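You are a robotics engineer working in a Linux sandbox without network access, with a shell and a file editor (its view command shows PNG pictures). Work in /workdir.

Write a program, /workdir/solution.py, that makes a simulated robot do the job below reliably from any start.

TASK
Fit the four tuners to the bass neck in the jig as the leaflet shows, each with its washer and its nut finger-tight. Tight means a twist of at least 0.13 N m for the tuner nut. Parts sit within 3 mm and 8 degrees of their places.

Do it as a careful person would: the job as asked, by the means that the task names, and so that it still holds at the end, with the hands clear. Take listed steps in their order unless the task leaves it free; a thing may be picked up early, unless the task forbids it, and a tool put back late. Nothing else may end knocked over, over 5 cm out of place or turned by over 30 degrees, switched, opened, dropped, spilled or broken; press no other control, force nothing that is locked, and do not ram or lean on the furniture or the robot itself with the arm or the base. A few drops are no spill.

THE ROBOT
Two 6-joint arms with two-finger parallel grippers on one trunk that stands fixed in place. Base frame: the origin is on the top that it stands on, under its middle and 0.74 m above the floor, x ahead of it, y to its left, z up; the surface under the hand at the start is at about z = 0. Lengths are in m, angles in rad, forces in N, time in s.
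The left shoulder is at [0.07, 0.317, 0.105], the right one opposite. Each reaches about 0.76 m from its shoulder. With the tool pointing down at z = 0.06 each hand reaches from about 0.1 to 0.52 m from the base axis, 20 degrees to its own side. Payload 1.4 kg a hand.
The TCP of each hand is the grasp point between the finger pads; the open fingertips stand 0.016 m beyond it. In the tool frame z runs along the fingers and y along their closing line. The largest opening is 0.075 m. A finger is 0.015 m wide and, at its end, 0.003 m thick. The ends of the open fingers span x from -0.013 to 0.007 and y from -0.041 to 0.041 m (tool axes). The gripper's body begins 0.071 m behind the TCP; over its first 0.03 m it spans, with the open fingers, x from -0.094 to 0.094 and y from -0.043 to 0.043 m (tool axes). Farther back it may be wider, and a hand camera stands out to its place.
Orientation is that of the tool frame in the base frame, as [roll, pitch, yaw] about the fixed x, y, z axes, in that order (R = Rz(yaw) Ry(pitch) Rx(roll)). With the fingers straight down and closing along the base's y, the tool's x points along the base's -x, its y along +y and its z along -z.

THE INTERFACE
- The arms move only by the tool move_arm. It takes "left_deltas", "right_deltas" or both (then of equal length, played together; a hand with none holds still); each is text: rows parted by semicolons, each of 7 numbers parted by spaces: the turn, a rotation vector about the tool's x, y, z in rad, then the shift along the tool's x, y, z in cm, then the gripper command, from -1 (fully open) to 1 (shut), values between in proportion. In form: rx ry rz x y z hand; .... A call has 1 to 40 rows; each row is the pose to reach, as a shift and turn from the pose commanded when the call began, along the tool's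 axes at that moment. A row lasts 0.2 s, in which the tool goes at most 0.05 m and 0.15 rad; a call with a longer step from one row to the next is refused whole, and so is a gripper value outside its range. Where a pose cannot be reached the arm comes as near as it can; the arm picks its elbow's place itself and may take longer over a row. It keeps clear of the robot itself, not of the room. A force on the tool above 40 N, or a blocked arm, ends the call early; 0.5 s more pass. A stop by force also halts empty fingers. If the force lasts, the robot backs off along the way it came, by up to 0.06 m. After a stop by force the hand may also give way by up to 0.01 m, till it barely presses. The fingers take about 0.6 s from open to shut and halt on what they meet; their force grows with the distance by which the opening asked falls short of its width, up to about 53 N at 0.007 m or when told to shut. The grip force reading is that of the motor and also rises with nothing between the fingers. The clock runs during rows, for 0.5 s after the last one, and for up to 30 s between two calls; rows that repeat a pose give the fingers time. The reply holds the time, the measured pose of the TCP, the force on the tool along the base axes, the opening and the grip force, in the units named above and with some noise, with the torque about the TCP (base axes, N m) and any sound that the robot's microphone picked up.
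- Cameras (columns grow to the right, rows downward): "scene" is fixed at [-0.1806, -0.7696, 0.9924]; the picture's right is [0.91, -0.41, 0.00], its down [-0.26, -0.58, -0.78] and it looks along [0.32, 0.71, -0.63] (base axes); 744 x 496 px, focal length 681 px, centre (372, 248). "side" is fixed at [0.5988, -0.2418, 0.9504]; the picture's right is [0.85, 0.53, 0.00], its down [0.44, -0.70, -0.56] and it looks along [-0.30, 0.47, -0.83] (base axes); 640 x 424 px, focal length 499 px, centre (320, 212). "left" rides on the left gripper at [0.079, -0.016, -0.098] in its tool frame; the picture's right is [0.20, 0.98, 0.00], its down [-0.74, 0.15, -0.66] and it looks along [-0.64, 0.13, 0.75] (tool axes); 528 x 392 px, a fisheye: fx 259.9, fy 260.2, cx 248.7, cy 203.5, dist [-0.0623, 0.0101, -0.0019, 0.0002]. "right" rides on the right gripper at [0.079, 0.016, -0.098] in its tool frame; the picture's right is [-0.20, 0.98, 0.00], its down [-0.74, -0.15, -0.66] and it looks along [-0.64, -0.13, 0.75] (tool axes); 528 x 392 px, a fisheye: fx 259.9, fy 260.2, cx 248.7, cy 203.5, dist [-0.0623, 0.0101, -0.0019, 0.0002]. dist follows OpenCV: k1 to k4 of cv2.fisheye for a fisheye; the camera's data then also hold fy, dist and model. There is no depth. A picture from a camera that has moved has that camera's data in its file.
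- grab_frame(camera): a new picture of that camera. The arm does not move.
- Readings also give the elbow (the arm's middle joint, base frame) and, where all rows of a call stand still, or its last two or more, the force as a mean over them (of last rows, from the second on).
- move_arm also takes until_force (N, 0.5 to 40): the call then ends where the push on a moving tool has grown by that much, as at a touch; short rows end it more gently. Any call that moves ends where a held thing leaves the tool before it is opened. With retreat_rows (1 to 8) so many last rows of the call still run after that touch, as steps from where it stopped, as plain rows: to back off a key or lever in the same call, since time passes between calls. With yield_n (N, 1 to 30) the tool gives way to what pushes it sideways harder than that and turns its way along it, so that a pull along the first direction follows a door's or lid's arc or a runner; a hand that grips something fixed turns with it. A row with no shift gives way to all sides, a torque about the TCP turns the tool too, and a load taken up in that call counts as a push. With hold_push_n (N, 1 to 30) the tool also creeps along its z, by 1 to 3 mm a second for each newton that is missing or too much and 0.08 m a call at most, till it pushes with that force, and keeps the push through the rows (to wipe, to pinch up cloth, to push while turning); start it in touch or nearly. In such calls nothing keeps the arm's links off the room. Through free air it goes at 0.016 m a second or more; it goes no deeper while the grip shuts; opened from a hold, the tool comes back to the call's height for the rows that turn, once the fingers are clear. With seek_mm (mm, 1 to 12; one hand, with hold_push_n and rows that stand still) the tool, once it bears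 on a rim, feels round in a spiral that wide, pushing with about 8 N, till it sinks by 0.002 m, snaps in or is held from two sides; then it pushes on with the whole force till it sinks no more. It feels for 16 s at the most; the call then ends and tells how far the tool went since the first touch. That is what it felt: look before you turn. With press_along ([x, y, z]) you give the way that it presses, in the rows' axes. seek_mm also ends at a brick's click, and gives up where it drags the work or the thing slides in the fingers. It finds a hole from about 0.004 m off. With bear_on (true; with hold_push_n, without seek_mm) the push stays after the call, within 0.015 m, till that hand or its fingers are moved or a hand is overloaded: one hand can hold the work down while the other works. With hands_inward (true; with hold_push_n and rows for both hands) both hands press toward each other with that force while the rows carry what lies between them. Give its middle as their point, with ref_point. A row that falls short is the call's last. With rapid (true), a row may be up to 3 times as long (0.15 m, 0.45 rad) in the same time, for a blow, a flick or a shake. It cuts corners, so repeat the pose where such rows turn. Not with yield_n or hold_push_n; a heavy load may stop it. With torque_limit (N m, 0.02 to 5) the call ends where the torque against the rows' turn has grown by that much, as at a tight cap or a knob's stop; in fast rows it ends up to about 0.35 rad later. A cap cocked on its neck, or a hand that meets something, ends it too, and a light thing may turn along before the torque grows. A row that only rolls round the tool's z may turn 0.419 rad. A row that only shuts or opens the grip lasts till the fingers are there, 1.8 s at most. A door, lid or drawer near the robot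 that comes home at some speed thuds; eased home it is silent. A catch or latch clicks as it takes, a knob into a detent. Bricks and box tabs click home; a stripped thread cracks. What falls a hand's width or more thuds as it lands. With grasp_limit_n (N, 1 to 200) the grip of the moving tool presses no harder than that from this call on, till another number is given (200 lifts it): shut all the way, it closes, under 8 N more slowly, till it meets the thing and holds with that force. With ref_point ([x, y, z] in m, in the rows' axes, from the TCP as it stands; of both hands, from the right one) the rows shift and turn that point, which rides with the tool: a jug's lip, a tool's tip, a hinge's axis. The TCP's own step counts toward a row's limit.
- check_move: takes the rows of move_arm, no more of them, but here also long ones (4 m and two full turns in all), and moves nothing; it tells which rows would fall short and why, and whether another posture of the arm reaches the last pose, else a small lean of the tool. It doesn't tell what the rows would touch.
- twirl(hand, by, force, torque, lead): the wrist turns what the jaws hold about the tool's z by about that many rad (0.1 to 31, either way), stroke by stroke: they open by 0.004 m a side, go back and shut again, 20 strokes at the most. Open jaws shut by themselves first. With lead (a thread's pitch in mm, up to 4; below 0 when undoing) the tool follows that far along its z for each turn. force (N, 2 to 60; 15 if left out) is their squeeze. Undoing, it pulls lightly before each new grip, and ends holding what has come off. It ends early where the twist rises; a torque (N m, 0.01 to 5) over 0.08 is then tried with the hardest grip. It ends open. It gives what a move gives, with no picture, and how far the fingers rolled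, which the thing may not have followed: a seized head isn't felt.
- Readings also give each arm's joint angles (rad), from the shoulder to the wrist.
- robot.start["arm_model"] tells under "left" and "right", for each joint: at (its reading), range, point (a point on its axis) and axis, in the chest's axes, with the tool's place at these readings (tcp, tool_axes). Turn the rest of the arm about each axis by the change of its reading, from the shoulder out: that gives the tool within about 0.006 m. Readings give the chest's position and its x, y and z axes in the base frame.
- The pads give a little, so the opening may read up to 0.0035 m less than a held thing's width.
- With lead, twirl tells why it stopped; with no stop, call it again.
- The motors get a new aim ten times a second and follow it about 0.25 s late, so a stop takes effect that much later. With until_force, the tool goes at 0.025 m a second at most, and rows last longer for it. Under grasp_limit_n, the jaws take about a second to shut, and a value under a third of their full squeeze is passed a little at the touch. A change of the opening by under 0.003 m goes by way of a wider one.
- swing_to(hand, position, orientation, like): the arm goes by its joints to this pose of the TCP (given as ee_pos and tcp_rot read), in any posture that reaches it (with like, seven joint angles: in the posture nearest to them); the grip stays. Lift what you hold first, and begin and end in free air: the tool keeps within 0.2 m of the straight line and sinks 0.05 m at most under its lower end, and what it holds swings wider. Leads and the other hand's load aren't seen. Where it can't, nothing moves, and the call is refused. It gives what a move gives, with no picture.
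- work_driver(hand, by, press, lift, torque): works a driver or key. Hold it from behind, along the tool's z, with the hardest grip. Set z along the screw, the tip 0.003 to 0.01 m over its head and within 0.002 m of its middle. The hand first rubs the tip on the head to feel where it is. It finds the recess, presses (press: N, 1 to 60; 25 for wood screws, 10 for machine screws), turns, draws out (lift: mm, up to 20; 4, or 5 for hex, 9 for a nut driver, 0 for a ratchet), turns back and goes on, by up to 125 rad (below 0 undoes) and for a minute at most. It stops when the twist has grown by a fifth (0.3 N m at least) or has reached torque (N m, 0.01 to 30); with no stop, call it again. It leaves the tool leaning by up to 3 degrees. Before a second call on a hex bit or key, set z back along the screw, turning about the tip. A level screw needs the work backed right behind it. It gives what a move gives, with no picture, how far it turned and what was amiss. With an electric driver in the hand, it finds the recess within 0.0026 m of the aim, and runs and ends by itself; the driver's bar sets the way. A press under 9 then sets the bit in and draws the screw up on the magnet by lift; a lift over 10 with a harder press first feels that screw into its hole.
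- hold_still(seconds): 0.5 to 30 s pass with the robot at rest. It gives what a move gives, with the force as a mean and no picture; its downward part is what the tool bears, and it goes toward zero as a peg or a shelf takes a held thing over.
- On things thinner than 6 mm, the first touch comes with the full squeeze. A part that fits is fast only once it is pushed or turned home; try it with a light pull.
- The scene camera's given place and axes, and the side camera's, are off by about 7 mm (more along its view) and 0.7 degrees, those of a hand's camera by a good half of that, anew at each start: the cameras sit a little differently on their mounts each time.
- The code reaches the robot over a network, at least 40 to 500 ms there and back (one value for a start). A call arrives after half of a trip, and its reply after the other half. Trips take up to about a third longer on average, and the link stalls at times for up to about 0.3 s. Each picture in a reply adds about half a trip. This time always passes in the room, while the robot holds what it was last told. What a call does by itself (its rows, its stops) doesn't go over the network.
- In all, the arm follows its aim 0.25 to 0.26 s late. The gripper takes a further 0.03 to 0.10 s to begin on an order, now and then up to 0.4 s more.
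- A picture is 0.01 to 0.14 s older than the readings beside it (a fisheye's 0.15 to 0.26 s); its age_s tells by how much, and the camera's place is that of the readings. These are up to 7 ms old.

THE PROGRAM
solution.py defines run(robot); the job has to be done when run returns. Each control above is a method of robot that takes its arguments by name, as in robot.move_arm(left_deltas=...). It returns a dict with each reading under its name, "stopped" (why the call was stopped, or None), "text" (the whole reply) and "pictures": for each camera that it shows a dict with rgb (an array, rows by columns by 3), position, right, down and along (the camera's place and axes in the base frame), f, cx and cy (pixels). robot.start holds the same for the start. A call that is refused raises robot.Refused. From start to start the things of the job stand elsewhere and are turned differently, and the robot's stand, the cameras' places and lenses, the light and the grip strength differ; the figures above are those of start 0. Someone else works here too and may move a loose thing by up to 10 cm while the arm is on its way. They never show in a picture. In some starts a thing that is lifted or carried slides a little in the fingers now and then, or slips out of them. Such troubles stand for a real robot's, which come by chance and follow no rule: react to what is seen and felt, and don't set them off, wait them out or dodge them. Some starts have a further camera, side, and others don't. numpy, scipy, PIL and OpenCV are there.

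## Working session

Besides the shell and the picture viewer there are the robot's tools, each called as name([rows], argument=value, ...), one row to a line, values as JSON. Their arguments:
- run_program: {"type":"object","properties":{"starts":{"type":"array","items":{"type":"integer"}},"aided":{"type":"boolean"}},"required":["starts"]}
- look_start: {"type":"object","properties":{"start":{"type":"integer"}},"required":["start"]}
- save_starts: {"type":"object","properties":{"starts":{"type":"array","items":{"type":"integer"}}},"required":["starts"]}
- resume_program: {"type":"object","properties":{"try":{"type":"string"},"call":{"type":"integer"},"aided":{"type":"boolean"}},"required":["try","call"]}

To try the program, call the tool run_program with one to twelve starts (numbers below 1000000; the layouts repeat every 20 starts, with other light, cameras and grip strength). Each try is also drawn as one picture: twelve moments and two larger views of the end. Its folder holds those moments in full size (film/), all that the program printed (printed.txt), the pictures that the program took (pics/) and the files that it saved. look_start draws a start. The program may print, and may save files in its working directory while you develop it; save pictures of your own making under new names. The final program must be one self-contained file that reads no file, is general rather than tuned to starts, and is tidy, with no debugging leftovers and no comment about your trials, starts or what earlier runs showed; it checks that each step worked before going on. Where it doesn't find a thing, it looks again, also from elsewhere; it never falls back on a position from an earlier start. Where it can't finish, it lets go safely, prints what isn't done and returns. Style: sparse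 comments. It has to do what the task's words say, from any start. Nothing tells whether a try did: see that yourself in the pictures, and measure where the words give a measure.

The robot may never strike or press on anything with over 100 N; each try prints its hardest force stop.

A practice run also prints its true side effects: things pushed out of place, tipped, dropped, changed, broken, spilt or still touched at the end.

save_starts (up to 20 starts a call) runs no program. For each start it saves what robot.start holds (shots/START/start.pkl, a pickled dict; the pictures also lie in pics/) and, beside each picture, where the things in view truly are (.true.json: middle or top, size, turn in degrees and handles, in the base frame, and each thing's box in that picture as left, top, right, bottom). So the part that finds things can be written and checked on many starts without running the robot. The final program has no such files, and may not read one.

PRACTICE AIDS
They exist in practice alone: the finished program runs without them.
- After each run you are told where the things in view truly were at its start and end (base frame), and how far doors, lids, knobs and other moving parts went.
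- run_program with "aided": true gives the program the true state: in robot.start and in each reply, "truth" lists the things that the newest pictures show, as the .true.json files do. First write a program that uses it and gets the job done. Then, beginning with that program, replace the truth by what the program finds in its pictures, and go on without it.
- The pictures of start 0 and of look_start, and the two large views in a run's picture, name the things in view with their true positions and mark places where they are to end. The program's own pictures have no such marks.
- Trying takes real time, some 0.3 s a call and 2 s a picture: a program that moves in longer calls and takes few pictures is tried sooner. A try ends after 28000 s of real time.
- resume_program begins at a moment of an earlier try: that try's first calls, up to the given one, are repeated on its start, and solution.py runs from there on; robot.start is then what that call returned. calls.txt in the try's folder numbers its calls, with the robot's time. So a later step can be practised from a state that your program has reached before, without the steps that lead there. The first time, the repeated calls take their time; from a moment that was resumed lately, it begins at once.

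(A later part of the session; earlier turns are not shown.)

```bash
cd /workdir; wc -l src/*.py; cat src/a_geo.py src/b_view.py
```

```text
  163 src/a_geo.py
  280 src/b_view.py
  166 src/b_wparts.py
  106 src/c_estimate.py
  183 src/d_arm.py
  221 src/e_bench.py
  309 src/f_hands.py
  486 src/g_job.py
 1914 total
"""Fits the four tuners to the bass neck in the jig, each with its washer and nut."""
import copy
from collections import Counter
from itertools import product

import cv2
import numpy as np
from scipy.spatial.transform import Rotation

MM = 1e-3
DEG = np.pi / 180
UP = np.array([0, 0, 1.])


def log(*words): pass  # log
def mark(job, what): pass  # log
def mm(twist): return twist * np.repeat([1000, 57.3], 3)  # log


class Trouble(Exception):
    """A step that did not work out."""


# ---------------------------------------------------------------- geometry

def frame(p=(0, 0, 0), turn=(0, 0, 0)):
    T = np.eye(4)
    T[:3, :3] = cv2.Rodrigues(np.array(turn, float))[0]
    T[:3, 3] = p
    return T


def flat(x, y, z=0., yaw=0.):
    return frame((x, y, z), (0, 0, yaw))


def raised(T, dz):
    return flat(0, 0, dz) @ T


def inv(T):
    return np.linalg.inv(T)


def at(T, points):
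    return np.asarray(points, float) @ T[:3, :3].T + T[:3, 3]


def nudged(T, twist):
    """T shifted, and turned about its own origin, along the base axes."""
    N = frame(turn=twist[3:]) @ T
    N[:3, 3] = T[:3, 3] + twist[:3]
    return N


def gap(A, B):
    """The twist that nudges B onto A."""
    R = A[:3, :3] @ B[:3, :3].T
    return np.r_[A[:3, 3] - B[:3, 3], Rotation.from_matrix(R).as_rotvec()]


def yaw_of(T):
    return np.arctan2(T[1, 0], T[0, 0])


def tilt_of(T):
    return np.arccos(min(1., abs(T[2, 2])))


def wrap(a, period=2 * np.pi):
    return (a + period / 2) % period - period / 2


def norm(v):
    return np.linalg.norm(v, axis=-1)


def apart(A, B):
    return norm(A[:2, 3] - B[:2, 3])


def ring(r, n, z=0., phase=0.):
    a = phase + np.arange(n) * 2 * np.pi / n
    return np.c_[r * np.cos(a), r * np.sin(a), np.full(n, z)]


def box(x0, x1, y0, y1):
    return np.array([(x0, y0), (x1, y0), (x1, y1), (x0, y1)])


def prism(corners, z0, z1):
    return np.array([(x, y, z) for z in (z0, z1) for x, y in corners])


FLIP = np.diag([-1., 1, -1, 1])


def down(p, heading=0., pitch=0.):
    """Tool pose with the fingers down; the hand camera looks along the heading."""
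    return flat(*p, heading) @ frame(turn=(0, -pitch, 0)) @ FLIP


# ---------------------------------------------------------------- arm model

UPPER, FORE, WRIST = .264, np.array([.245, 0, .06]), .074
TCP = np.array([.044, 0, .1663])
LOW = np.array([-2.583, -1.536, .45, -1.536, .035, -2.059])
HIGH = np.array([3.019, 2.059, 3.054, 1.536, 3.107, 2.059])


def root(side):
    return np.array([.06, -.3 * side, .105])


def forward(side, q, stretch=(0, 0)):
    a, b = q[1], q[1] + q[2] - np.pi / 2
    T = flat(*root(side), side * q[0]) @ flat(.02, 0)
    T = T @ frame((UPPER + stretch[0]) * np.array([np.sin(a), 0, np.cos(a)]), (0, b, 0))
    T = T @ frame(FORE + [stretch[1], 0, 0], (0, q[3] - np.pi / 2, 0))
    T = T @ frame((0, 0, -WRIST), (side * (np.pi / 2 - q[4]), 0, 0))
    return T @ flat(0, 0, 0, -side * q[5]) @ FLIP @ frame(TCP)


def backward(side, T):
    w = at(T, -TCP) - root(side)
    yaw = np.arctan2(w[1], w[0])
    M = flat(0, 0, 0, -yaw) @ T @ FLIP
    pitch, lean, roll = np.arctan2(M[0, 2], M[2, 2]), -np.arcsin(M[1, 2]), np.arctan2(M[1, 0], M[1, 1])
    r, z = norm(w[:2]) - .02 + WRIST * np.sin(pitch), w[2] + WRIST * np.cos(pitch)
    fore = norm(FORE)
    bend = np.arccos(np.clip((r * r + z * z - UPPER ** 2 - fore ** 2) / (2 * UPPER * fore), -1, 1))
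    q1 = np.arctan2(r, z) - np.arctan2(fore * np.sin(bend), UPPER + fore * np.cos(bend))
    q2 = bend + np.arctan2(FORE[2], FORE[0])
    return np.array([side * yaw, q1, q2, pitch + np.pi - q1 - q2, np.pi / 2 - side * lean, -side * roll])


def room(q):
    """How far the joints are from their nearest stop."""
    return min((q - LOW).min(), (HIGH - q).min())


# What the readings leave out: camera mount, arm base, joint zeros, sag, backlash, link lengths, drift.
BASE, ZERO, SAG, LASH, STRETCH, DRIFT = map(slice, (6, 12, 18, 21, 22, 24), (12, 18, 21, 22, 24, 30))
SPREAD = np.r_[2.7, 2.7, 5.5, 5, 5, 5, 4, 4, 3, 14, 14, 10, 5, 8, 5, 50, 50, 60, 10, 12, 12, .6, 2.5, 2.5,
               1, .8, .8, .8, .8, .8] * MM


def true_tool(side, q, strain, error):
    a, b = q[1], q[1] + q[2] - np.pi / 2
    c = b + q[3] - np.pi / 2
    elbow, fore = UPPER * np.sin(a), FORE[0] * np.cos(b) + FORE[2] * np.sin(b)
    wrist = -WRIST * np.sin(c)
    hand = -TCP[2] * np.sin(c) - TCP[0] * np.cos(c) * np.cos(q[5])
    lash = np.array([3.4 * MM + error[LASH][0], 0, 0, 0, .8 * MM, .8 * MM])
    q = q + error[ZERO] + error[DRIFT] - lash * np.tanh(strain / .004) - .04 * strain
    q[1:4] += (.03 + error[SAG]) * [elbow + (fore + wrist) * 2 / 3, fore + wrist, wrist + hand]
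    foot = frame(root(side))
    return nudged(foot, error[BASE]) @ inv(foot) @ forward(side, q, error[STRETCH])


def camera_mount(side):
    turn = (-.5152, -.6324, 1.6896) if side > 0 else (-.5998, -.4875, 1.3036)
    return frame((.0786, .0163 * side, -.0978), turn)
# ---------------------------------------------------------------- pictures

TABLE, BRIGHT, DARK, METAL, PALE = range(5)
FINE = .5  # the weight of repeating edges, which count only once the fit is close
ALWAYS, NEAR, FAR = (-1, 1), (.12, 1), (-1, -.03)


def ramp(x, a, b):
    return np.clip((x - a) / (b - a), 0, 1)


def sample(image, uv):
    flatter = uv.astype(np.float32).reshape(len(uv), -1, 2)
    out = cv2.remap(image, flatter[..., 0], flatter[..., 1], cv2.INTER_LINEAR)
    return out.reshape(uv.shape[:-1] + image.shape[2:])


class View:
    """A picture with its camera; colours are taken relative to the table's green."""

    def __init__(self, picture):
        self.T = frame(picture['position'])
        self.T[:3, :3] = Rotation.from_matrix(np.c_[picture['right'], picture['down'], picture['along']]).as_matrix()
        self.focal = np.array([picture['f'], picture.get('fy', picture['f'])])
        self.centre = np.array([picture['cx'], picture['cy']])
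        self.dist = picture.get('dist') if picture.get('model') == 'fisheye' else None
        rgb = cv2.GaussianBlur(picture['rgb'].astype(np.float32), (0, 0), .7)
        log = np.log(rgb + 4)
        green = (log[..., 1] - log[..., 0] > .12) & (log[..., 1] - log[..., 2] > .05) & (rgb[..., 1] > 35)
        log -= np.median(log[green], 0) if green.sum() > 500 else np.log([105, 130, 100])
        self.light, self.red, self.blue = log.mean(2), log[..., 0] - log[..., 1], log[..., 2] - log[..., 1]
        self.table = ramp(self.red, .2, .08) * ramp(self.light, -1.5, -1.1)
        self.wood = ramp(self.blue, -.02, -.1) * ramp(self.red, .1, .25)
        self.grey = ramp(self.red, .05, .22) * ramp(self.red, .62, .48) * ramp(self.blue, -.12, .04)
        self.metal = self.grey * ramp(self.light, -.9, -.5)
        self.brown = self.wood * ramp(self.red, .48, .56) * ramp(self.light, .1, -.1)
        self.pale = self.wood * ramp(self.red, .58, .5) * ramp(self.light, -.5, -.2)
        self.rose = ramp(self.red, .4, .5) * ramp(self.blue, -.14, -.06)
        self.layers = np.dstack([rgb, self.light]), np.dstack([self.red, self.metal, self.pale])
        self.clear = np.ones(self.light.shape, np.uint8)
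        if self.dist is not None:
            self.clear = cv2.circle(0 * self.clear, tuple(map(int, self.centre)), int(1.03 * self.focal[0]), 1, -1)

    @property
    def eye(self):
        return self.T[:3, 3]

    def project(self, points):
        X = (points - self.eye) @ self.T[:3, :3]
        if self.dist is None:
            return X[..., :2] / np.maximum(X[..., 2:], 1e-3) * self.focal + self.centre
        r = norm(X[..., :2]) + 1e-12
        t = np.minimum(np.arctan2(r, X[..., 2]), 1.6)
        scale = t * np.polyval([*self.dist[::-1], 1], t * t) / r
        return X[..., :2] * scale[..., None] * self.focal + self.centre

    def sees(self, points):
        return sample(self.clear, self.project(points)) > 0

    def hide(self, points, margin=2):
        """Marks the outline of a convex solid as being in the way."""
        pairs = (points[:, None] + points[None]).reshape(-1, 3) / 2
        hull = cv2.convexHull(self.project(pairs).round().astype(np.int32))
        cv2.fillConvexPoly(self.clear, hull, 0)
        cv2.polylines(self.clear, [hull], True, 0, 2 * margin + 1)

    def shaded(self):
        """The view with metal as dark as it may be in the hand's shadow."""
        view = copy.copy(self)
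        view.metal = self.grey * ramp(self.light, -1.7, -1.2)
        view.layers = self.layers[0], np.dstack([self.red, view.metal, self.pale])
        return view

    def without(self, solids):
        view = copy.copy(self)
        view.clear = self.clear.copy()
        for solid in solids:
            if (self.eye[2] - solid[:, 2]).min() > .01 or ((solid - self.eye) @ self.T[:3, 2]).min() > 0:
                view.hide(solid)
        return view

    def edges(self, shape, T, reach, masked=True):
        """Finds the shape's edges within `reach` pixels: points, normals, pixels (far off if none), weights."""
        X, along, out = at(T, shape[:, :3]), shape[:, 3:6] @ T[:3, :3].T, shape[:, 6:9] @ T[:3, :3].T
        ray = self.eye - X
        facing = (out * ray).sum(1) / norm(ray)
        uv = self.project(X)
        size = np.array(self.clear.shape[::-1])
        keep = ((facing >= shape[:, 10]) & (facing <= shape[:, 11]) & (norm(ray) < .42) & (ray[:, 2] > .3 * norm(ray))
                & (uv > 4).all(1) & (uv < size - 5).all(1))
        if masked:
            keep &= sample(self.clear, uv) > 0
        if not keep.any():
            return X[:0], uv[:0], uv[:0], facing[:0]
        X, uv, kind = X[keep], uv[keep], shape[keep, 9:10]
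        tangent = self.project(X + along[keep] * 1e-4) - uv
        tangent /= norm(tangent)[:, None] + 1e-12
        normal = tangent[:, ::-1] * [1, -1]
        normal *= np.sign(((self.project(X + out[keep] * 1e-4) - uv) * normal).sum(1))[:, None]
        s = np.arange(-reach - 2.5, reach + 2.51, .5)
        line = uv[:, None] + s[:, None] * normal[:, None]
        profile = np.dstack([sum(sample(layer, line + k * tangent[:, None]) for k in (-.8, 0, .8)) / 3
                             for layer in self.layers])
        step, s = profile[:, :-8] - profile[:, 8:], s[4:-4]
        likeness = np.clip(np.choose(kind.astype(int), [step[..., 4] / .25 * (profile[:, 8:, 4] < .12), step[..., 3] / .5,
                                                        -step[..., 3] / .5, step[..., 5] / .7, step[..., 6] / .7]), 0, 1)
        colour = step[..., :3] / (norm(step[..., :3])[..., None] + 1e-6)
        slope = np.maximum(((profile[:, 3:-5, :3] - profile[:, 5:-3, :3]) * colour).sum(2), 0)
        peak = (slope[:, 1:-1] >= slope[:, :-2]) & (slope[:, 1:-1] > slope[:, 2:])
        merit = peak * (likeness * np.sqrt(slope) * np.exp(-.8 * (s / reach) ** 2))[:, 1:-1]
        i, j = np.arange(len(X)), merit.argmax(1) + 1
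        a, b, c = slope[i, j - 1], slope[i, j], slope[i, j + 1]
        hit = uv + (s[j] + np.clip((a - c) / np.minimum(a - 2 * b + c, -1e-6), -1, 1) / 4)[:, None] * normal
        found = (merit.max(1) > 0) & (b > 3) & (likeness[i, j] > .35) & (sample(self.clear, hit) >= masked)
        return X, normal, np.where(found[:, None], hit, uv + 99 * normal), shape[keep, 12] * (.5 + likeness[i, j] / 2)

    def misses(self, X, normal, hit):
        """Pixels by which points miss their edges, and how that changes as the points move."""
        uv = self.project(X + np.r_[np.zeros((1, 3)), np.eye(3) * 1e-5][:, None])
        return ((uv[0] - hit) * normal).sum(1), ((uv[1:] - uv[0]) * normal).sum(2).T * 1e5

    def plan(self, layer, area, z, cell):
        """The layer as seen from above on the level z; rows run along x. Also where it is known."""
        x, y = np.meshgrid(np.arange(area[0], area[1], cell), np.arange(area[2], area[3], cell), indexing='ij')
        X = np.dstack([x, y, np.full_like(x, z)])
        uv = self.project(X)
        known = (sample(self.clear, uv) > 0) & (self.eye[2] - z > .4 * norm(X - self.eye))
        return sample(layer.astype(np.float32), uv), known


def levers(X, slope, T):
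    return np.c_[slope, np.cross(X - T[:3, 3], slope)]


def trust(miss, weight, reach):
    scale = max(.15 * reach, .4)
    return .3 * weight * (abs(miss) < 50) / (scale ** 2 + miss ** 2)


def share(miss, weight):
    """The share of the edge points that agree, and how many there are."""
    return weight @ (abs(miss) < 1) / max(weight.sum(), 1), weight.sum()


def fit(views, shape, T, spread, reaches=(6, 4, 3, 2, 2)):
    """Moves a shape onto its edges. Returns its pose and the share of edge points that agree."""
    start, prior = T, np.diag(1 / np.square(spread))
    for reach in reaches:
        A, b, good, seen = prior.copy(), prior @ gap(start, T), 0, 0
        for view in views:
            X, normal, hit, weight = view.edges(shape, T, reach)
            miss, slope = view.misses(X, normal, hit)
            J, w = levers(X, slope, T), trust(miss, weight, 1.5 * reach)
            A, b = A + J.T @ (J * w[:, None]), b - J.T @ (w * miss)
            good, seen = good + np.prod(share(miss, weight)), seen + weight.sum()
        T = nudged(T, np.linalg.solve(A, b))
    return T, good / max(seen, 8)


def best(fits):
    return max(fits, key=lambda pair: pair[1])


# ---------------------------------------------------------------- shapes (mm)
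# One row an edge point: place, tangent, outward way, kind, the facings that show it, weight.

def edge(a, b, n, kind, facing=ALWAYS, out=None, weight=1., trim=.1):
    a, b = np.array(a, float), np.array(b, float)
    t = (b - a) / norm(b - a)
    s = trim + (1 - 2 * trim) * (np.arange(n) + .5) / n
    rest = np.r_[t, (t[1], -t[0], 0) if out is None else out, kind, facing, weight]
    return np.c_[(a + s[:, None] * (b - a)) * MM, np.tile(rest, (n, 1))]


def outline(corners, z, counts, kind, facing=ALWAYS, **more):
    ends = zip(corners, np.roll(corners, -1, 0), np.broadcast_to(counts, len(corners)))
    return np.vstack([edge([*a, z], [*b, z], n, kind, facing, **more) for a, b, n in ends if n])


def circle(x, y, z, r, n, kind, facing=ALWAYS, weight=1., inward=False):
    out = ring(1, n)
    return np.c_[(r * out + [x, y, z]) * MM, ring(1, n, 0, np.pi / 2), -out if inward else out,
                 np.tile(np.r_[kind, facing, weight], (n, 1))]


def finger_shape(width):
    w, rows = width / 2 / MM, []
    for s in (-1, 1):
        rows += [edge([6.5, s * (w + 3.25), 13], [6.4, s * (w + 6.1), -3], 10, DARK, out=[0, s, 0], trim=0),
                 edge([6.6, s * (w + 6.8), -10], [6.6, s * (w + 15.05), -30], 10, DARK, out=[0, s, 0], trim=0),
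                 edge([-7, s * (w - .25), 13], [-37.5, s * (w + 1.5), -20], 14, DARK, out=[0, -s, 0], trim=0),
                 edge([6.05, s * (w + 1.2), 16], [6.05, s * (w + 1.8), 16], 3, DARK, out=[.7, 0, .7], weight=2)]
    return np.vstack(rows)


def hand_solids(width):
    w = width / 2 / MM
    tip = np.r_[prism(box(-4, 6.5, w, w + 3), 16, 16), prism(box(-26, 6.5, w, w + 6.5), -8, -8)]
    shank = np.r_[tip[8:], prism(box(-68, 7, w, w + 27), -71, -54)]
    return [s * [MM, k * MM, MM] for s in (tip, shank) for k in (-1, 1)] + [prism(box(-94, 25, -60, 60), -90, -71) * MM]


# The jig and the neck share their origin: the middle between the four posts, y toward the heel.
POCKET_FLOOR, HEAD_TOP, WASHER_SEAT = .012, .014, .015
JIG_HEAD, JIG_BAR, CRADLE = box(-48.1, 48.1, -73, 74.1), box(-20.1, 20.1, 74.1, 401), box(-42, 42, 399, 453)
HEAD = np.array([(-43.6, -60.4), (-37.6, -67.3), (-12.9, -74.2), (38.6, -51.5), (43.8, -42.6), (42.2, 58.4),
                 (24.2, 81.2), (-24.2, 81.2), (-41.9, 52.5)])
BOARD = box(-37.9, 37.9, -80, 80)
HOLES = [(s * 24, v + s * 11) for v in (-29, 29) for s in (1, -1)]
PEGS = [(-19, v) for v in (-60, -20, 20, 60)]


def jig_shape():
    rows = [outline(JIG_HEAD, 16, (14, 22, 0, 22), TABLE, FAR, trim=.04),
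            outline(JIG_HEAD, 0, (14, 22, 0, 22), TABLE, NEAR, trim=.04, weight=.3)]
    for s in (-1, 1):
        for z, bar, facing, weight in ((16, 9.2, FAR, 1), (0, 0, NEAR, .3)):
            rows += [edge([s * 24, 74.1, z], [s * 48.1, 74.1, z], 3, TABLE, facing, [0, 1, 0], weight),
                     edge([s * 20.1, 85, bar], [s * 20.1, 381, bar], 40, TABLE, facing, [s, 0, 0], weight, 0)]
        for v in (-29, 29):
            arrow = [(s * 38.2, v - s * 6.5), (s * 47.1, v), (s * 38.2, v + s * 6.5)]
            rows.append(outline(arrow, 16, (4, 4, 5), BRIGHT, trim=.15))
    return np.vstack(rows)


def neck_shape(holes):
    rows = [circle(x, y, 14, 7.5, 12, PALE, inward=True) for x, y in HOLES if holes]
    rows.append(outline(HEAD, 14, (0, 5, 10, 0, 16, 5, 0, 6, 16), PALE, FAR, trim=.12))
    rows.append(edge([-22, 453.5, 28], [22, 453.5, 28], 6, TABLE, FAR, [0, 1, 0]))
    frets = 101.2 + 534.3 * (1 - 2 ** (-np.arange(20) / 12))
    for s in (-1, 1):
        rows.append(edge([s * 20.2, 101.2, 28], [s * 27.3, 453.5, 28], 45, TABLE, FAR, [s, 0, 0], trim=.02))
        rows += [edge([-20, v + s * 1.5, 28.5], [20, v + s * 1.5, 28.5], 4, BRIGHT, out=[0, s, 0], weight=FINE)
                 for v in frets[1:19]]
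    rows += [circle(0, frets[k - 1:k + 1].mean(), 28, 2.75, 8, BRIGHT) for k in (3, 5, 7, 9, 15, 17)]
    return np.vstack(rows)


def board_shape():
    return np.r_[outline(BOARD, 7.7, (10, 20, 10, 20), TABLE, FAR, trim=.04),
                 outline(BOARD, 0, (10, 20, 10, 20), TABLE, NEAR, trim=.04, weight=.3)]


# Colour patches by which the large things are first found: layer, corners, weight.
LOOKS = {
    'jig': [('brown', JIG_HEAD, 1.5), ('brown', box(-18, 18, 75, 400), 1),
            ('table', box(-68, -52, -90, 90), 1), ('table', box(52, 68, -90, 90), 1),
            ('table', box(-50, 50, -93, -77), 2), ('table', box(-45, -24, 80, 390), .5),
            ('table', box(24, 45, 80, 390), .5)],
    'neck': [('pale', [(-15, -68), (15, -68), (42, -45), (42, 58), (20, 95), (-20, 95), (-42, 58), (-42, -45)], 1),
             ('rose', [(-19, 105), (19, 105), (26, 452), (-26, 452)], 1),
             ('table', box(-65, -48, -80, 70), .7), ('table', box(-30, 30, -92, -74), 1.5),
             ('table', box(-50, -33, 95, 470), .5), ('table', box(-30, 30, 460, 480), 1.5)],
    'board': [('pale', box(-5, 37, -79, 79), 1), ('pale', box(-37, -5, -79, 79), .3),
              ('table', box(-54, -41, -90, 90), 1), ('table', box(41, 54, -90, 90), 1),
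              ('table', box(-40, 40, -97, -84), 2), ('table', box(-40, 40, 84, 97), 2)]}
AREA = (.04, .64, -.42, .72)


def search(views, name, z, cell=.004):
    """The best place for a large thing's colour patches, and how well they fit there (1 at best)."""
    maps = {}
    for layer in {patch[0] for patch in LOOKS[name]}:
        plans = [view.plan(getattr(view, layer), AREA, z, cell) for view in views]
        maps[layer] = sum((2 * seen - 1) * known for seen, known in plans) / np.maximum(sum(k for _, k in plans), 1)
    found = []
    for yaw in np.arange(-30, 31, 2) * DEG:
        patches = [(layer, at(flat(0, 0, 0, yaw), prism(corners, 0, 0))[:, 1::-1] * MM / cell, weight)
                   for layer, corners, weight in LOOKS[name]]
        corners = np.vstack([patch[1] for patch in patches])
        low, high = np.floor(corners.min(0)).astype(int), np.ceil(corners.max(0)).astype(int)
        kernels = {layer: np.zeros((high - low + 1)[::-1], np.float32) for layer in maps}
        for layer, corners, weight in patches:
            cv2.fillConvexPoly(kernels[layer], cv2.convexHull((corners - low).round().astype(np.int32)), weight)
        score = sum(cv2.filter2D(maps[layer].astype(np.float32), -1, kernels[layer], anchor=tuple(map(int, -low)),
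                                 borderType=cv2.BORDER_CONSTANT) for layer in maps)
        score /= sum(kernel.sum() for kernel in kernels.values())
        i, j = np.unravel_index(score.argmax(), score.shape)
        found.append((flat(AREA[0] + i * cell, AREA[2] + j * cell, 0, yaw), score[i, j]))
    return best(found)
```

```bash
cd /workdir; cat src/b_wparts.py src/c_estimate.py
```

```text
# ---------------------------------------------------------------- the small parts (mm)
# A part's origin is the middle of its underside; a tuner's is under its post, with x along the key.

def upward(corners, z, hole=0., cell=3.5):
    """Points spread over a level face: place, normal, area."""
    corners = np.array(corners, np.float32)
    grid = np.mgrid[-60:60:cell, -60:60:cell].reshape(2, -1).T
    return np.array([(x * MM, y * MM, z * MM, 0, 0, 1, cell ** 2) for x, y in grid
                     if cv2.pointPolygonTest(corners, (x, y), True) > .8 and np.hypot(x, y) > hole])


def band(r, n, z, normal, area, phase=0.):
    return np.c_[ring(r, n, z, phase) * MM, np.broadcast_to(normal, (n, 3)), np.full(n, area / n)]


def polygon(r, n):
    return ring(r, n)[:, :2]


class Loose:
    spread, insets, stuck, rake_height = (.003, .003, 1e-5, 1e-5, 1e-5, .1), (0,), False, .001
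    rakes = np.vstack([ring(r, 24) for r in (.008, .014, .02, .026)])


class Tuner(Loose):
    name, width, height, grip, leeway, weight = 'tuner', .0135, .054, .021, .003, .9
    turns, slides, insets = np.arange(0, 360, 10) * DEG, np.arange(0, .031, .005), (0, .0007, .0014)
    housing = box(-12.2, 12.2, -16.8, 12.5)
    paddle = np.array([(32, -17.1), (44.3, -25), (53.1, -19), (53.1, -3), (44.3, 3), (32, -4.9)])
    solids = [prism(housing, 0, 11), prism(np.r_[paddle[1:5], [(12, -8.4), (12, -13.6)]], 2, 9.5),
              prism(polygon(7.3, 8), 11, 54)]
    shape = np.r_[outline(housing, 10.5, 9, METAL, (-1, .05)),
                  outline(box(-11.8, 11.8, -16.4, 12.1), 10.5, 9, METAL, (.25, 1), weight=.4),
                  outline(paddle, 9.3, (5, 4, 5, 4, 5, 0), METAL, (-1, .05), trim=.15),
                  outline(paddle, 9.3, (5, 4, 5, 4, 5, 0), METAL, (.25, 1), trim=.15, weight=.4),
                  circle(0, 0, 53.4, 4.7, 12, METAL, (-1, 0))]
    faces = np.r_[upward(housing, 10.5, 8), upward(paddle, 9.3), upward(box(13, 32, -13.6, -8.4), 8)]
    gleam, guesses = 200, [[flat(0, 0, 0, yaw) @ flat(-.0425, .011) for yaw in np.arange(0, 360, 7.5) * DEG]]


class Washer(Loose):
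    name, width, height, grip, leeway, weight = 'washer', .025, .002, -.003, .0016, 0
    turns, slides = np.arange(0, 360, 10) * DEG, (0, .002)
    solids = [prism(polygon(12.8, 12), 0, 2)]
    shape = np.r_[circle(0, 0, 2, 12.5, 28, METAL), circle(0, 0, 2, 7.7, 16, METAL, NEAR, .5, True)]
    faces = np.r_[band(9, 12, 2, (0, 0, 1), 135), band(11.3, 12, 2, (0, 0, 1), 165, .26)]
    gleam, guesses = 90, [[np.eye(4)]]


class Nut(Loose):
    name, width, height, grip, leeway, weight = 'nut', .019, .007, .0012, .0016, .1
    turns, slides, rake_height = np.arange(0, 360, 60) * DEG, (0, .003), .003
    solids = [prism(polygon(11, 6), 0, 7)]
    shape = np.r_[outline(polygon(10.9, 6), 7, 5, METAL, trim=.12), circle(0, 0, 7, 7.1, 18, METAL, inward=True)]
    faces = np.vstack([band(r, 6, z, (0, 0, z / 3.5 - 1), 40, phase * DEG)
                       for z in (0, 7) for r, phase in ((9.3, 0), (8.3, 15), (8.3, 30), (8.3, 45))]
                      + [band(9.9, 6, z, ring(1, 6, 0, 30 * DEG), 115, phase * DEG)
                         for z in (2, 5) for phase in (15, 45)])
    gleam, guesses = 40, [[flat(0, 0, 0, yaw) for yaw in np.arange(0, 60, 10) * DEG]]


class LeaningNut(Nut):
    spread, stuck = (.002, .002, .001, .15, .15, .15), True
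    gleam, guesses = 15, [[flat(0, 0, .0085, way * DEG) @ frame(turn=(0, tilt * DEG, 0)) @ flat(0, 0, -.0035, spin * DEG)
                           for way in range(0, 360, 20) for spin in (0, 30)] for tilt in (30, 45, 60)]


class UprightNut(Nut):
    """It stands on one flat, with x through its hole, and shows the opposite one."""
    height, stuck, rake_height, rakes = .019, True, .012, ring(.018, 2)
    solids = [prism(box(-3.5, 3.5, -11, 11), 0, 19)]
    shape = outline(box(-3.5, 3.5, -5.4, 5.4), 19, (5, 7, 5, 7), METAL, trim=.15)
    faces = upward(box(-4, 4, -6, 6), 19, cell=1.5)
    spread = (.002, .002, .001, .1, .1, .15)
    gleam, guesses = 30, [[flat(0, 0, 0, yaw * DEG) @ frame(turn=(0, tilt * DEG, 0)) for yaw in range(0, 360, 15)]
                          for tilt in (0, 18)]


class Part:
    def __init__(self, kind, T):
        self.kind, self.T, self.stuck = kind, T, kind.stuck
        self.post, self.doubts, self.tries = None, 0, 0

    def solids(self):
        return [at(self.T, solid * MM) for solid in self.kind.solids]

    @property
    def middle(self):
        return at(self.T, (0, 0, self.kind.height / 2))


def shine(views, kind, poses):
    """For each pose, the bright metal (mm2) that it explains less what it wrongly expects, and all it expects."""
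    X = kind.faces[:, :3] @ poses[:, :3, :3].transpose(0, 2, 1) + poses[:, None, :3, 3]
    normal = kind.faces[:, 3:6] @ poses[:, :3, :3].transpose(0, 2, 1)
    gain = total = 0
    for view in views:
        ray = view.eye - poses[0, :3, 3]
        facing = normal @ ray / norm(ray)
        mirrors_sky = 2 * facing * normal[..., 2] - ray[2] / norm(ray) > 0
        uv = view.project(X)
        area = kind.faces[:, 6] * np.maximum(facing, 0) * mirrors_sky * sample(view.clear, uv)
        gain, total = gain + (area * (2 * sample(view.metal, uv) - 1)).sum(1), total + area.sum(1)
    return gain / len(views), total / len(views)


def nearest(views, p, count):
    views = [view for view in views if norm(view.eye - p) < .4 and view.eye[2] - p[2] > .55 * norm(view.eye - p)
             and view.sees(p + ring(.012, 8)).mean() > .8]
    return sorted(views, key=lambda view: norm(view.eye - p) ** 2 / (view.eye[2] - p[2]))[:count]


def glints(views, cell=.002):
    """Places where a patch of bright metal stands alone, the clearest first."""
    total = count = 0
    for view in views:
        metal, known = (layer.astype(np.float32) for layer in view.plan(view.metal, AREA, .011, cell))
        inner, outer = (cv2.GaussianBlur(metal * known, (0, 0), r / cell) for r in (.007, .016))
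        total, count = total + (inner - outer) * known, count + known
    mean = (total / np.maximum(count, 1)).astype(np.float32)
    i, j = np.nonzero((mean > .07) & (mean == cv2.dilate(mean, np.ones((9, 9)))))
    return np.c_[AREA[0] + i * cell, AREA[2] + j * cell, 0 * i + .011][np.argsort(-mean[i, j])]


def vanished(views, part):
    points = at(part.T, part.kind.faces[:, :3])
    return any(sample(view.table, view.project(points)).mean() > .85 for view in nearest(views, part.middle, 1))


def shrunk(shape, inset):
    """Rounded edges make an outline look smaller in some lights."""
    shape, low = shape.copy(), shape[:, 2] < .02
    shape[low, :3] += inset * (.3 * UP - shape[low, 6:9])
    return shape


def agrees(views, part, spread, reaches=(4, 3, 2, 2), lit=True):
    """Moves a part onto its edges. Returns the pose and how well edges and bright faces bear it out."""
    if part.kind is Tuner:
        views = [view.without([at(part.T, prism(polygon(6, 8), 11, 46) * MM)]) for view in views]
    T, agreement = best(fit(views, shrunk(part.kind.shape, inset), part.T, spread, reaches)
                        for inset in part.kind.insets)
    gain, total = shine(views, part.kind, T[None])
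    return T, agreement * (not lit or gain[0] > .3 * total[0] > 0)


def recognise(views, spot, kind, z):
    """The part of this kind that best explains a glint, lying on the level z; None if none does."""
    merit, found = 0, None
    for guesses in kind.guesses:
        poses = flat(*spot[:2], z) @ np.array(guesses)
        for step, reach in ((.003, .009), (.001, .002)):
            shifts = np.mgrid[-reach:reach + 1e-6:step, -reach:reach + 1e-6:step].reshape(2, -1).T
            poses = np.repeat(poses, len(shifts), 0)
            poses[:, :2, 3] += np.tile(shifts, (len(poses) // len(shifts), 1))
            gain = shine(views, kind, poses)[0]
            poses = poses[np.argsort(-gain)[:12]]
        if gain.max() > kind.gleam:
            part = Part(kind, poses[0])
            part.T, agreement = agrees(views, part, kind.spread)
            part.merit = np.sqrt(gain.max()) * agreement
            if kind is LeaningNut and tilt_of(part.T) < .25:
                continue
            if agreement > .5 and part.merit > merit and not vanished(views, part):
                merit, found = part.merit, part
    return found
# ---------------------------------------------------------------- where hands and large things truly are

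class Landmark:
    def __init__(self, slots):
        self.slots, self.origin, self.shape = slots, None, None


class Estimate:
    """Kalman filter over both arms' errors and the poses of the neck and the peg board.

    The jig stays where it was first seen; the robot's stand takes up that first error.
    """

    def __init__(self):
        self.x = np.zeros(78)
        self.cov = np.diag(np.r_[SPREAD, SPREAD, np.full(18, MM)] ** 2)
        stand = np.zeros((78, 3))
        for first, side in ((6, 1), (36, -1)):
            stand[[first, first + 1, first + 5]] = [[.015, 0, .07 * (.3 * side - .1)], [0, .015, -.013], [0, 0, .07]]
        self.cov += stand @ stand.T
        self.random = np.random.default_rng(0)
        self.marks = {name: Landmark(slice(60 + 6 * i, 66 + 6 * i)) for i, name in enumerate(('jig', 'neck', 'board'))}

    def pose(self, name):
        mark = self.marks[name]
        return nudged(mark.origin, self.x[mark.slots])

    def place(self, name, T, shape, spread=(.006, .006, 1e-5, 1e-5, 1e-5, .04)):
        mark = self.marks[name]
        mark.origin, mark.shape = T, shape
        self.x[mark.slots] = self.cov[mark.slots] = self.cov[:, mark.slots] = 0
        self.cov[mark.slots, mark.slots] = np.diag(np.square(spread))

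    def moved(self, arm, travel):
        keep = np.exp(-travel / .05)
        i = np.arange(78)[arm.slots][DRIFT]
        self.x[i] *= keep
        self.cov[i] *= keep[:, None]
        self.cov[:, i] *= keep
        self.cov[i, i] += (1 - keep ** 2) * SPREAD[DRIFT] ** 2

    def update(self, arm, view, fingers=False, seed=None):
        """Fits the camera to the edges in view and returns the names of the things that agreed with it.

        `seed` is where the jig seems to be, if that is far from where it is.
        """
        before, info = self.x.copy(), np.linalg.inv(self.cov)
        frames = arm.frames(before[arm.slots])
        nearby = [arm.frames(before[arm.slots] + step) for step in np.eye(30) * 1e-6]
        d_tool, d_camera = (np.array([gap(near[k], frames[k]) for near in nearby]).T * 1e6 for k in (0, 1))
        shapes = {name: mark.shape for name, mark in self.marks.items() if mark.shape is not None}
        if fingers:
            shapes = {'fingers': finger_shape(arm.width)}

        def compare(name, reach, pairs=None):
            tool, view.T = arm.frames(self.x[arm.slots])
            T, shape = tool if fingers else self.pose(name), shapes[name]
            X, normal, hit, weight = pairs or view.edges(shape[(shape[:, 12] != FINE) | (reach < 4)], T, reach, not fingers)
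            miss, slope = view.misses(X, normal, hit)
            J = np.zeros((len(X), 78))
            J[:, arm.slots] = -levers(X, slope, view.T) @ d_camera
            if fingers:
                J[:, arm.slots] += levers(X, slope, T) @ d_tool
            else:
                J[:, self.marks[name].slots] = levers(X, slope, T)
            return miss, J, weight

        def descend(start, reaches):
            self.x = start.copy()
            for turn in range(12):
                A, b, agreement = info.copy(), info @ (before - self.x), {}
                for name, reach in reaches.items():
                    reach = max(2.5, reach * .8 ** turn)
                    miss, J, weight = compare(name, reach)
                    w = trust(miss, weight, reach)
                    A, b, agreement[name] = A + J.T @ (J * w[:, None]), b - J.T @ (w * miss), share(miss, weight)
                self.x += np.linalg.solve(A, b)
                if max(reaches.values()) * .8 ** turn < 1.6:
                    break
            worst, support = min(agreement, key=agreement.get), sum(map(np.prod, agreement.values()))
            if agreement[worst][0] > (.75 if fingers else .5):
                enough = fingers or support > 6 * max(reaches.values()) - 12
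                return (support, self.x, A, set(reaches)) if enough else nothing
            rest = {name: reach for name, reach in reaches.items() if name != worst}
            return descend(start, rest) if rest else nothing

        result = nothing = (0, before, info, set())
        reaches, view.T, start = {}, frames[1], before
        if seed is not None:
            corners = np.repeat(prism(JIG_HEAD, 0, 16) * MM, 2, 0)
            pairs = at(self.pose('jig'), corners), np.tile(np.eye(2), (8, 1)), view.project(at(seed, corners)), None
            miss, J, _ = compare('jig', 0, pairs)
            self.x = start = before - np.linalg.solve(info + J.T @ J / 9, J.T @ miss / 9)
        for name in shapes:
            J = compare(name, 2)[1]
            if len(J) > 8:
                reaches[name] = np.clip(3.5 * np.sqrt(np.median(((J @ self.cov) * J).sum(1))), 3, 18 if fingers else 12)
        for attempt in range((40 if fingers else 12) if reaches else 0):
            offset = 2 * self.random.multivariate_normal(np.zeros(78), self.cov, method='cholesky') if attempt else 0
            result = max(result, descend(start + offset, reaches), key=lambda result: result[0])
            if len(result[3]) == len(reaches) or (result[3] and max(reaches.values()) < 4):
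                break
        self.x, self.cov = result[1], np.linalg.inv(result[2])
        view.T = arm.frames(self.x[arm.slots])[1]
        view.missed = set(reaches) - result[3]
        return result[3]
```

```bash
cd /workdir; cat src/d_arm.py
```

```text
# ---------------------------------------------------------------- moving an arm

FRICTION = np.array([5, 10, 8, 6, 5, 6.5]) * MM
STIFFNESS = np.array([80, 80, 80, 30, 30, 30.])
DROOP = np.array([0, 2, 1.5, 0, 0, 0]) * MM
SHAKE = np.array([5, 10, -10, 9, 3, 8]) * MM
OPEN, SPARE, TIP = .075, .012, np.array([0, 0, .016])


class Stopped(Trouble):
    """The robot ended a move early."""


def paced(side, way, pace):
    """Rows of joint aims along the waypoints, easing in and out."""
    dense = np.vstack([np.linspace(a, b, 8, endpoint=False) for a, b in zip(way, way[1:])] + [way[-1]])
    poses = [forward(side, q) for q in dense]
    steps = np.array([gap(B, A) for A, B in zip(poses, poses[1:])])
    clock = np.r_[0, np.cumsum(np.maximum(norm(steps[:, :3]) / .04, norm(steps[:, 3:]) / .13) + 1e-9)] / pace
    n = int(clock[-1]) + 3
    speed = np.minimum(np.minimum(np.arange(1, n + 1), np.arange(n, 0, -1)), 2.5)
    times = np.cumsum(speed) / speed.sum() * clock[-1]
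    return list(np.array([np.interp(times, clock, joint) for joint in dense.T]).T)


class Arm:
    def __init__(self, job, name):
        self.job, self.name = job, name
        self.side = 1 if name == 'right' else -1
        self.slots = slice(0, 30) if name == 'right' else slice(30, 60)
        self.q = None
        self.note(job.robot.start)
        self.aim, self.opening, self.home = self.q.copy(), OPEN, self.reading[:3, 3] - root(self.side)
        self.offsets, self.adrift = [], False
        self.carry(None)

    def carry(self, part, hold=None):
        self.part, self.hold, self.droop = part, hold, DROOP

    def note(self, reply):
        self.reading = frame(reply[self.name + '_ee_pos'],
                             Rotation.from_euler('xyz', reply[self.name + '_tcp_rot']).as_rotvec())
        q, self.q = self.q, backward(self.side, self.reading)
        if q is not None:
            self.job.estimate.moved(self, np.maximum(abs(self.q - q) - .002, 0))
        self.width = reply[self.name + '_width']
        self.force = np.array(reply.get(self.name + '_mean force', reply[self.name + '_force']))
        self.twist = reply[self.name + '_torque'][2]

    def frames(self, error):
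        tool = true_tool(self.side, self.q, self.aim - self.q, error)
        return tool, tool @ camera_mount(self.side) @ frame(error[:3], error[3:6])

    @property
    def tool(self):
        return self.frames(self.job.estimate.x[self.slots])[0]

    @property
    def foot(self):
        return root(self.side) + self.job.estimate.x[self.slots][BASE][:3]

    def reach(self, points):
        return norm((points - self.foot)[..., :2])

    def joints(self, T):
        """The joint readings at which the tool truly stands at T."""
        aim = T
        for _ in range(3):
            true = true_tool(self.side, backward(self.side, aim), np.zeros(6), self.job.estimate.x[self.slots])
            aim = nudged(aim, gap(T, true))
        return backward(self.side, aim)

    def leaned(self, T, margin=.05):
        """T, leaned outward as far as the wrist needs."""
        out = T[:3, 3] - self.foot
        axis = np.array([out[1], -out[0], 0]) / norm(out[:2])
        for lean in np.arange(0, 1, .04):
            leaning = nudged(T, np.r_[0, 0, 0, axis * lean])
            if room(self.joints(leaning)) > margin:
                return leaning
        raise Trouble('a place is out of reach')

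    def outward(self, p):
        return np.arctan2(*(p - self.foot)[1::-1])

    def aim_for(self, q, push=0):
        """The aim at which the joints rest at q while the tool bears its load and pushes with this force."""
        T, force = forward(self.side, q), push + UP * (self.part.kind.weight if self.part else 0)
        rates = np.array([forward(self.side, q + step)[:3, 3] - T[:3, 3] for step in np.eye(6) * 1e-6]) * 1e6
        return q - self.droop + rates @ force / STIFFNESS

    def play(self, path, **options):
        for first in range(0, len(path), 40):
            rows, base = path[first:first + 40], inv(forward(self.side, self.aim))
            steps = [gap(base @ forward(self.side, q), np.eye(4)) for q in rows]
            text = ';'.join(' '.join(f'{x:.5f}' for x in (*s[3:], *100 * s[:3], 1 - 2 * self.opening / OPEN))
                            for s in steps)
            reply = self.job.call('move_arm', **{self.name + '_deltas': text}, **options)
            self.aim = rows[-1]
            if reply['stopped'] or 'out of reach' in reply['text']:
                for arm in self.job.arms:
                    arm.aim, arm.adrift = arm.q.copy(), True
                log(reply['text'].split('\n')[-1], reply['stopped'], self.force)
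                raise Stopped(f"the {self.name} arm stopped: {reply['stopped'] or 'out of reach'}")
        return reply

    def anchor(self):
        """Sets the robot's own aim anew, which an early stop has left uncertain."""
        if self.adrift:
            T, self.adrift, self.droop = forward(self.side, self.aim), False, DROOP
            self.job.call('swing_to', hand=self.name, position=T[:3, 3].tolist(), like=np.insert(self.q, 2, 0).tolist(),
                          orientation=Rotation.from_matrix(T[:3, :3]).as_euler('xyz').tolist())

    def grip(self, opening):
        self.opening = opening
        self.play([self.aim])

    def follow(self, *legs, pace=1., push=0, **options):
        """Goes through the poses of each leg; the aims lead the joints by their friction."""
        q, path = self.q, [self.aim]
        for poses in legs:
            way = [q] + [self.joints(T) for T in poses]
            if min(map(room, way[1:])) < min(room(q), 0) - .02:
                raise Trouble('a place is out of reach')
            if abs(way[-1] - q).max() > .002 or np.any(push):
                aims = [self.aim_for(b, push) + FRICTION * np.tanh((b - a) / .004) for a, b in zip(way, way[1:])]
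                path += paced(self.side, path[-1:] + aims, pace)
            q = way[-1]
        self.play(path[1:] + path[-1:], **options)

    def straight(self, T, start=None):
        start = self.tool if start is None else start
        twist = gap(T, start)
        n = int(max(norm(twist[:3]) / .015, norm(twist[3:]) / .05)) + 1
        return [nudged(start, twist * (i + 1) / n) for i in range(n)]

    def line(self, T, pace=.4, push=0):
        self.follow(self.straight(T), pace=pace, push=push)

    def miss(self, T, point=TIP):
        return at(self.tool, point) - at(T, point)

    def shake(self, aim, size=1., rows=12):
        """A fading tremble about an aim, which frees the joints from their friction."""
        tremble = [aim + SHAKE * size * s * (-1) ** i for i, s in enumerate(np.linspace(2, .3, rows))]
        self.play(paced(self.side, [self.aim, aim], .4)[1:-1] + tremble + [aim] * 2)

    def settle(self, T, within=.001, point=TIP, tries=3):
        for _ in range(tries):
            goal = self.joints(T)
            self.shake(self.aim_for(goal))
            self.droop = self.droop + .4 * np.clip(self.q - goal, -.01, .01)
            log(' settle', self.miss(T, point) / MM, self.droop / MM)
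            if norm(self.miss(T, point) * [1, 1, .6]) < within:
                return
        self.adrift |= norm(self.miss(T, point)) > .003

    def take(self, picture):
        view = View(picture)
        seen = view.T @ inv(camera_mount(self.side))
        self.offsets.append(self.reading[:3, 3] - seen[:3, 3])
        self.q = backward(self.side, frame(np.median(self.offsets, 0)) @ seen)
        view.T = self.frames(self.job.estimate.x[self.slots])[1]
        return view

    @property
    def holds(self):
        return self.part is not None and self.width > .45 * self.part.kind.width

    def hull(self, T):
        """The outermost points of the hand, its camera and the wrist."""
        wrist = at(T, -TCP)
        corners = at(T, [(-.094, -.043, -.071), (-.094, .043, -.071), (0, -.06, -.07), (0, .06, -.07), (.11, 0, -.09)])
        return np.r_[corners, at(flat(*wrist, self.outward(wrist)), [(.085, -.03, 0), (.085, .03, 0)])]

    def cramped(self, T):
        """Whether the hand would come too near the arm's own foot or the trunk."""
        camera, trunk = at(T, (.079, 0, -.098)), (self.job.right.foot + self.job.left.foot) / 2 - (.06, 0, 0)
        return (self.reach(at(T, -TCP)) < .148 or (self.reach(camera) < .095 and camera[2] < .2)
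                or (T[2, 3] < .08 and norm((self.hull(T) - trunk)[:, :2]).min() < .085))

    def solids(self):
        return [at(self.tool, solid) for solid in hand_solids(self.width)]
```

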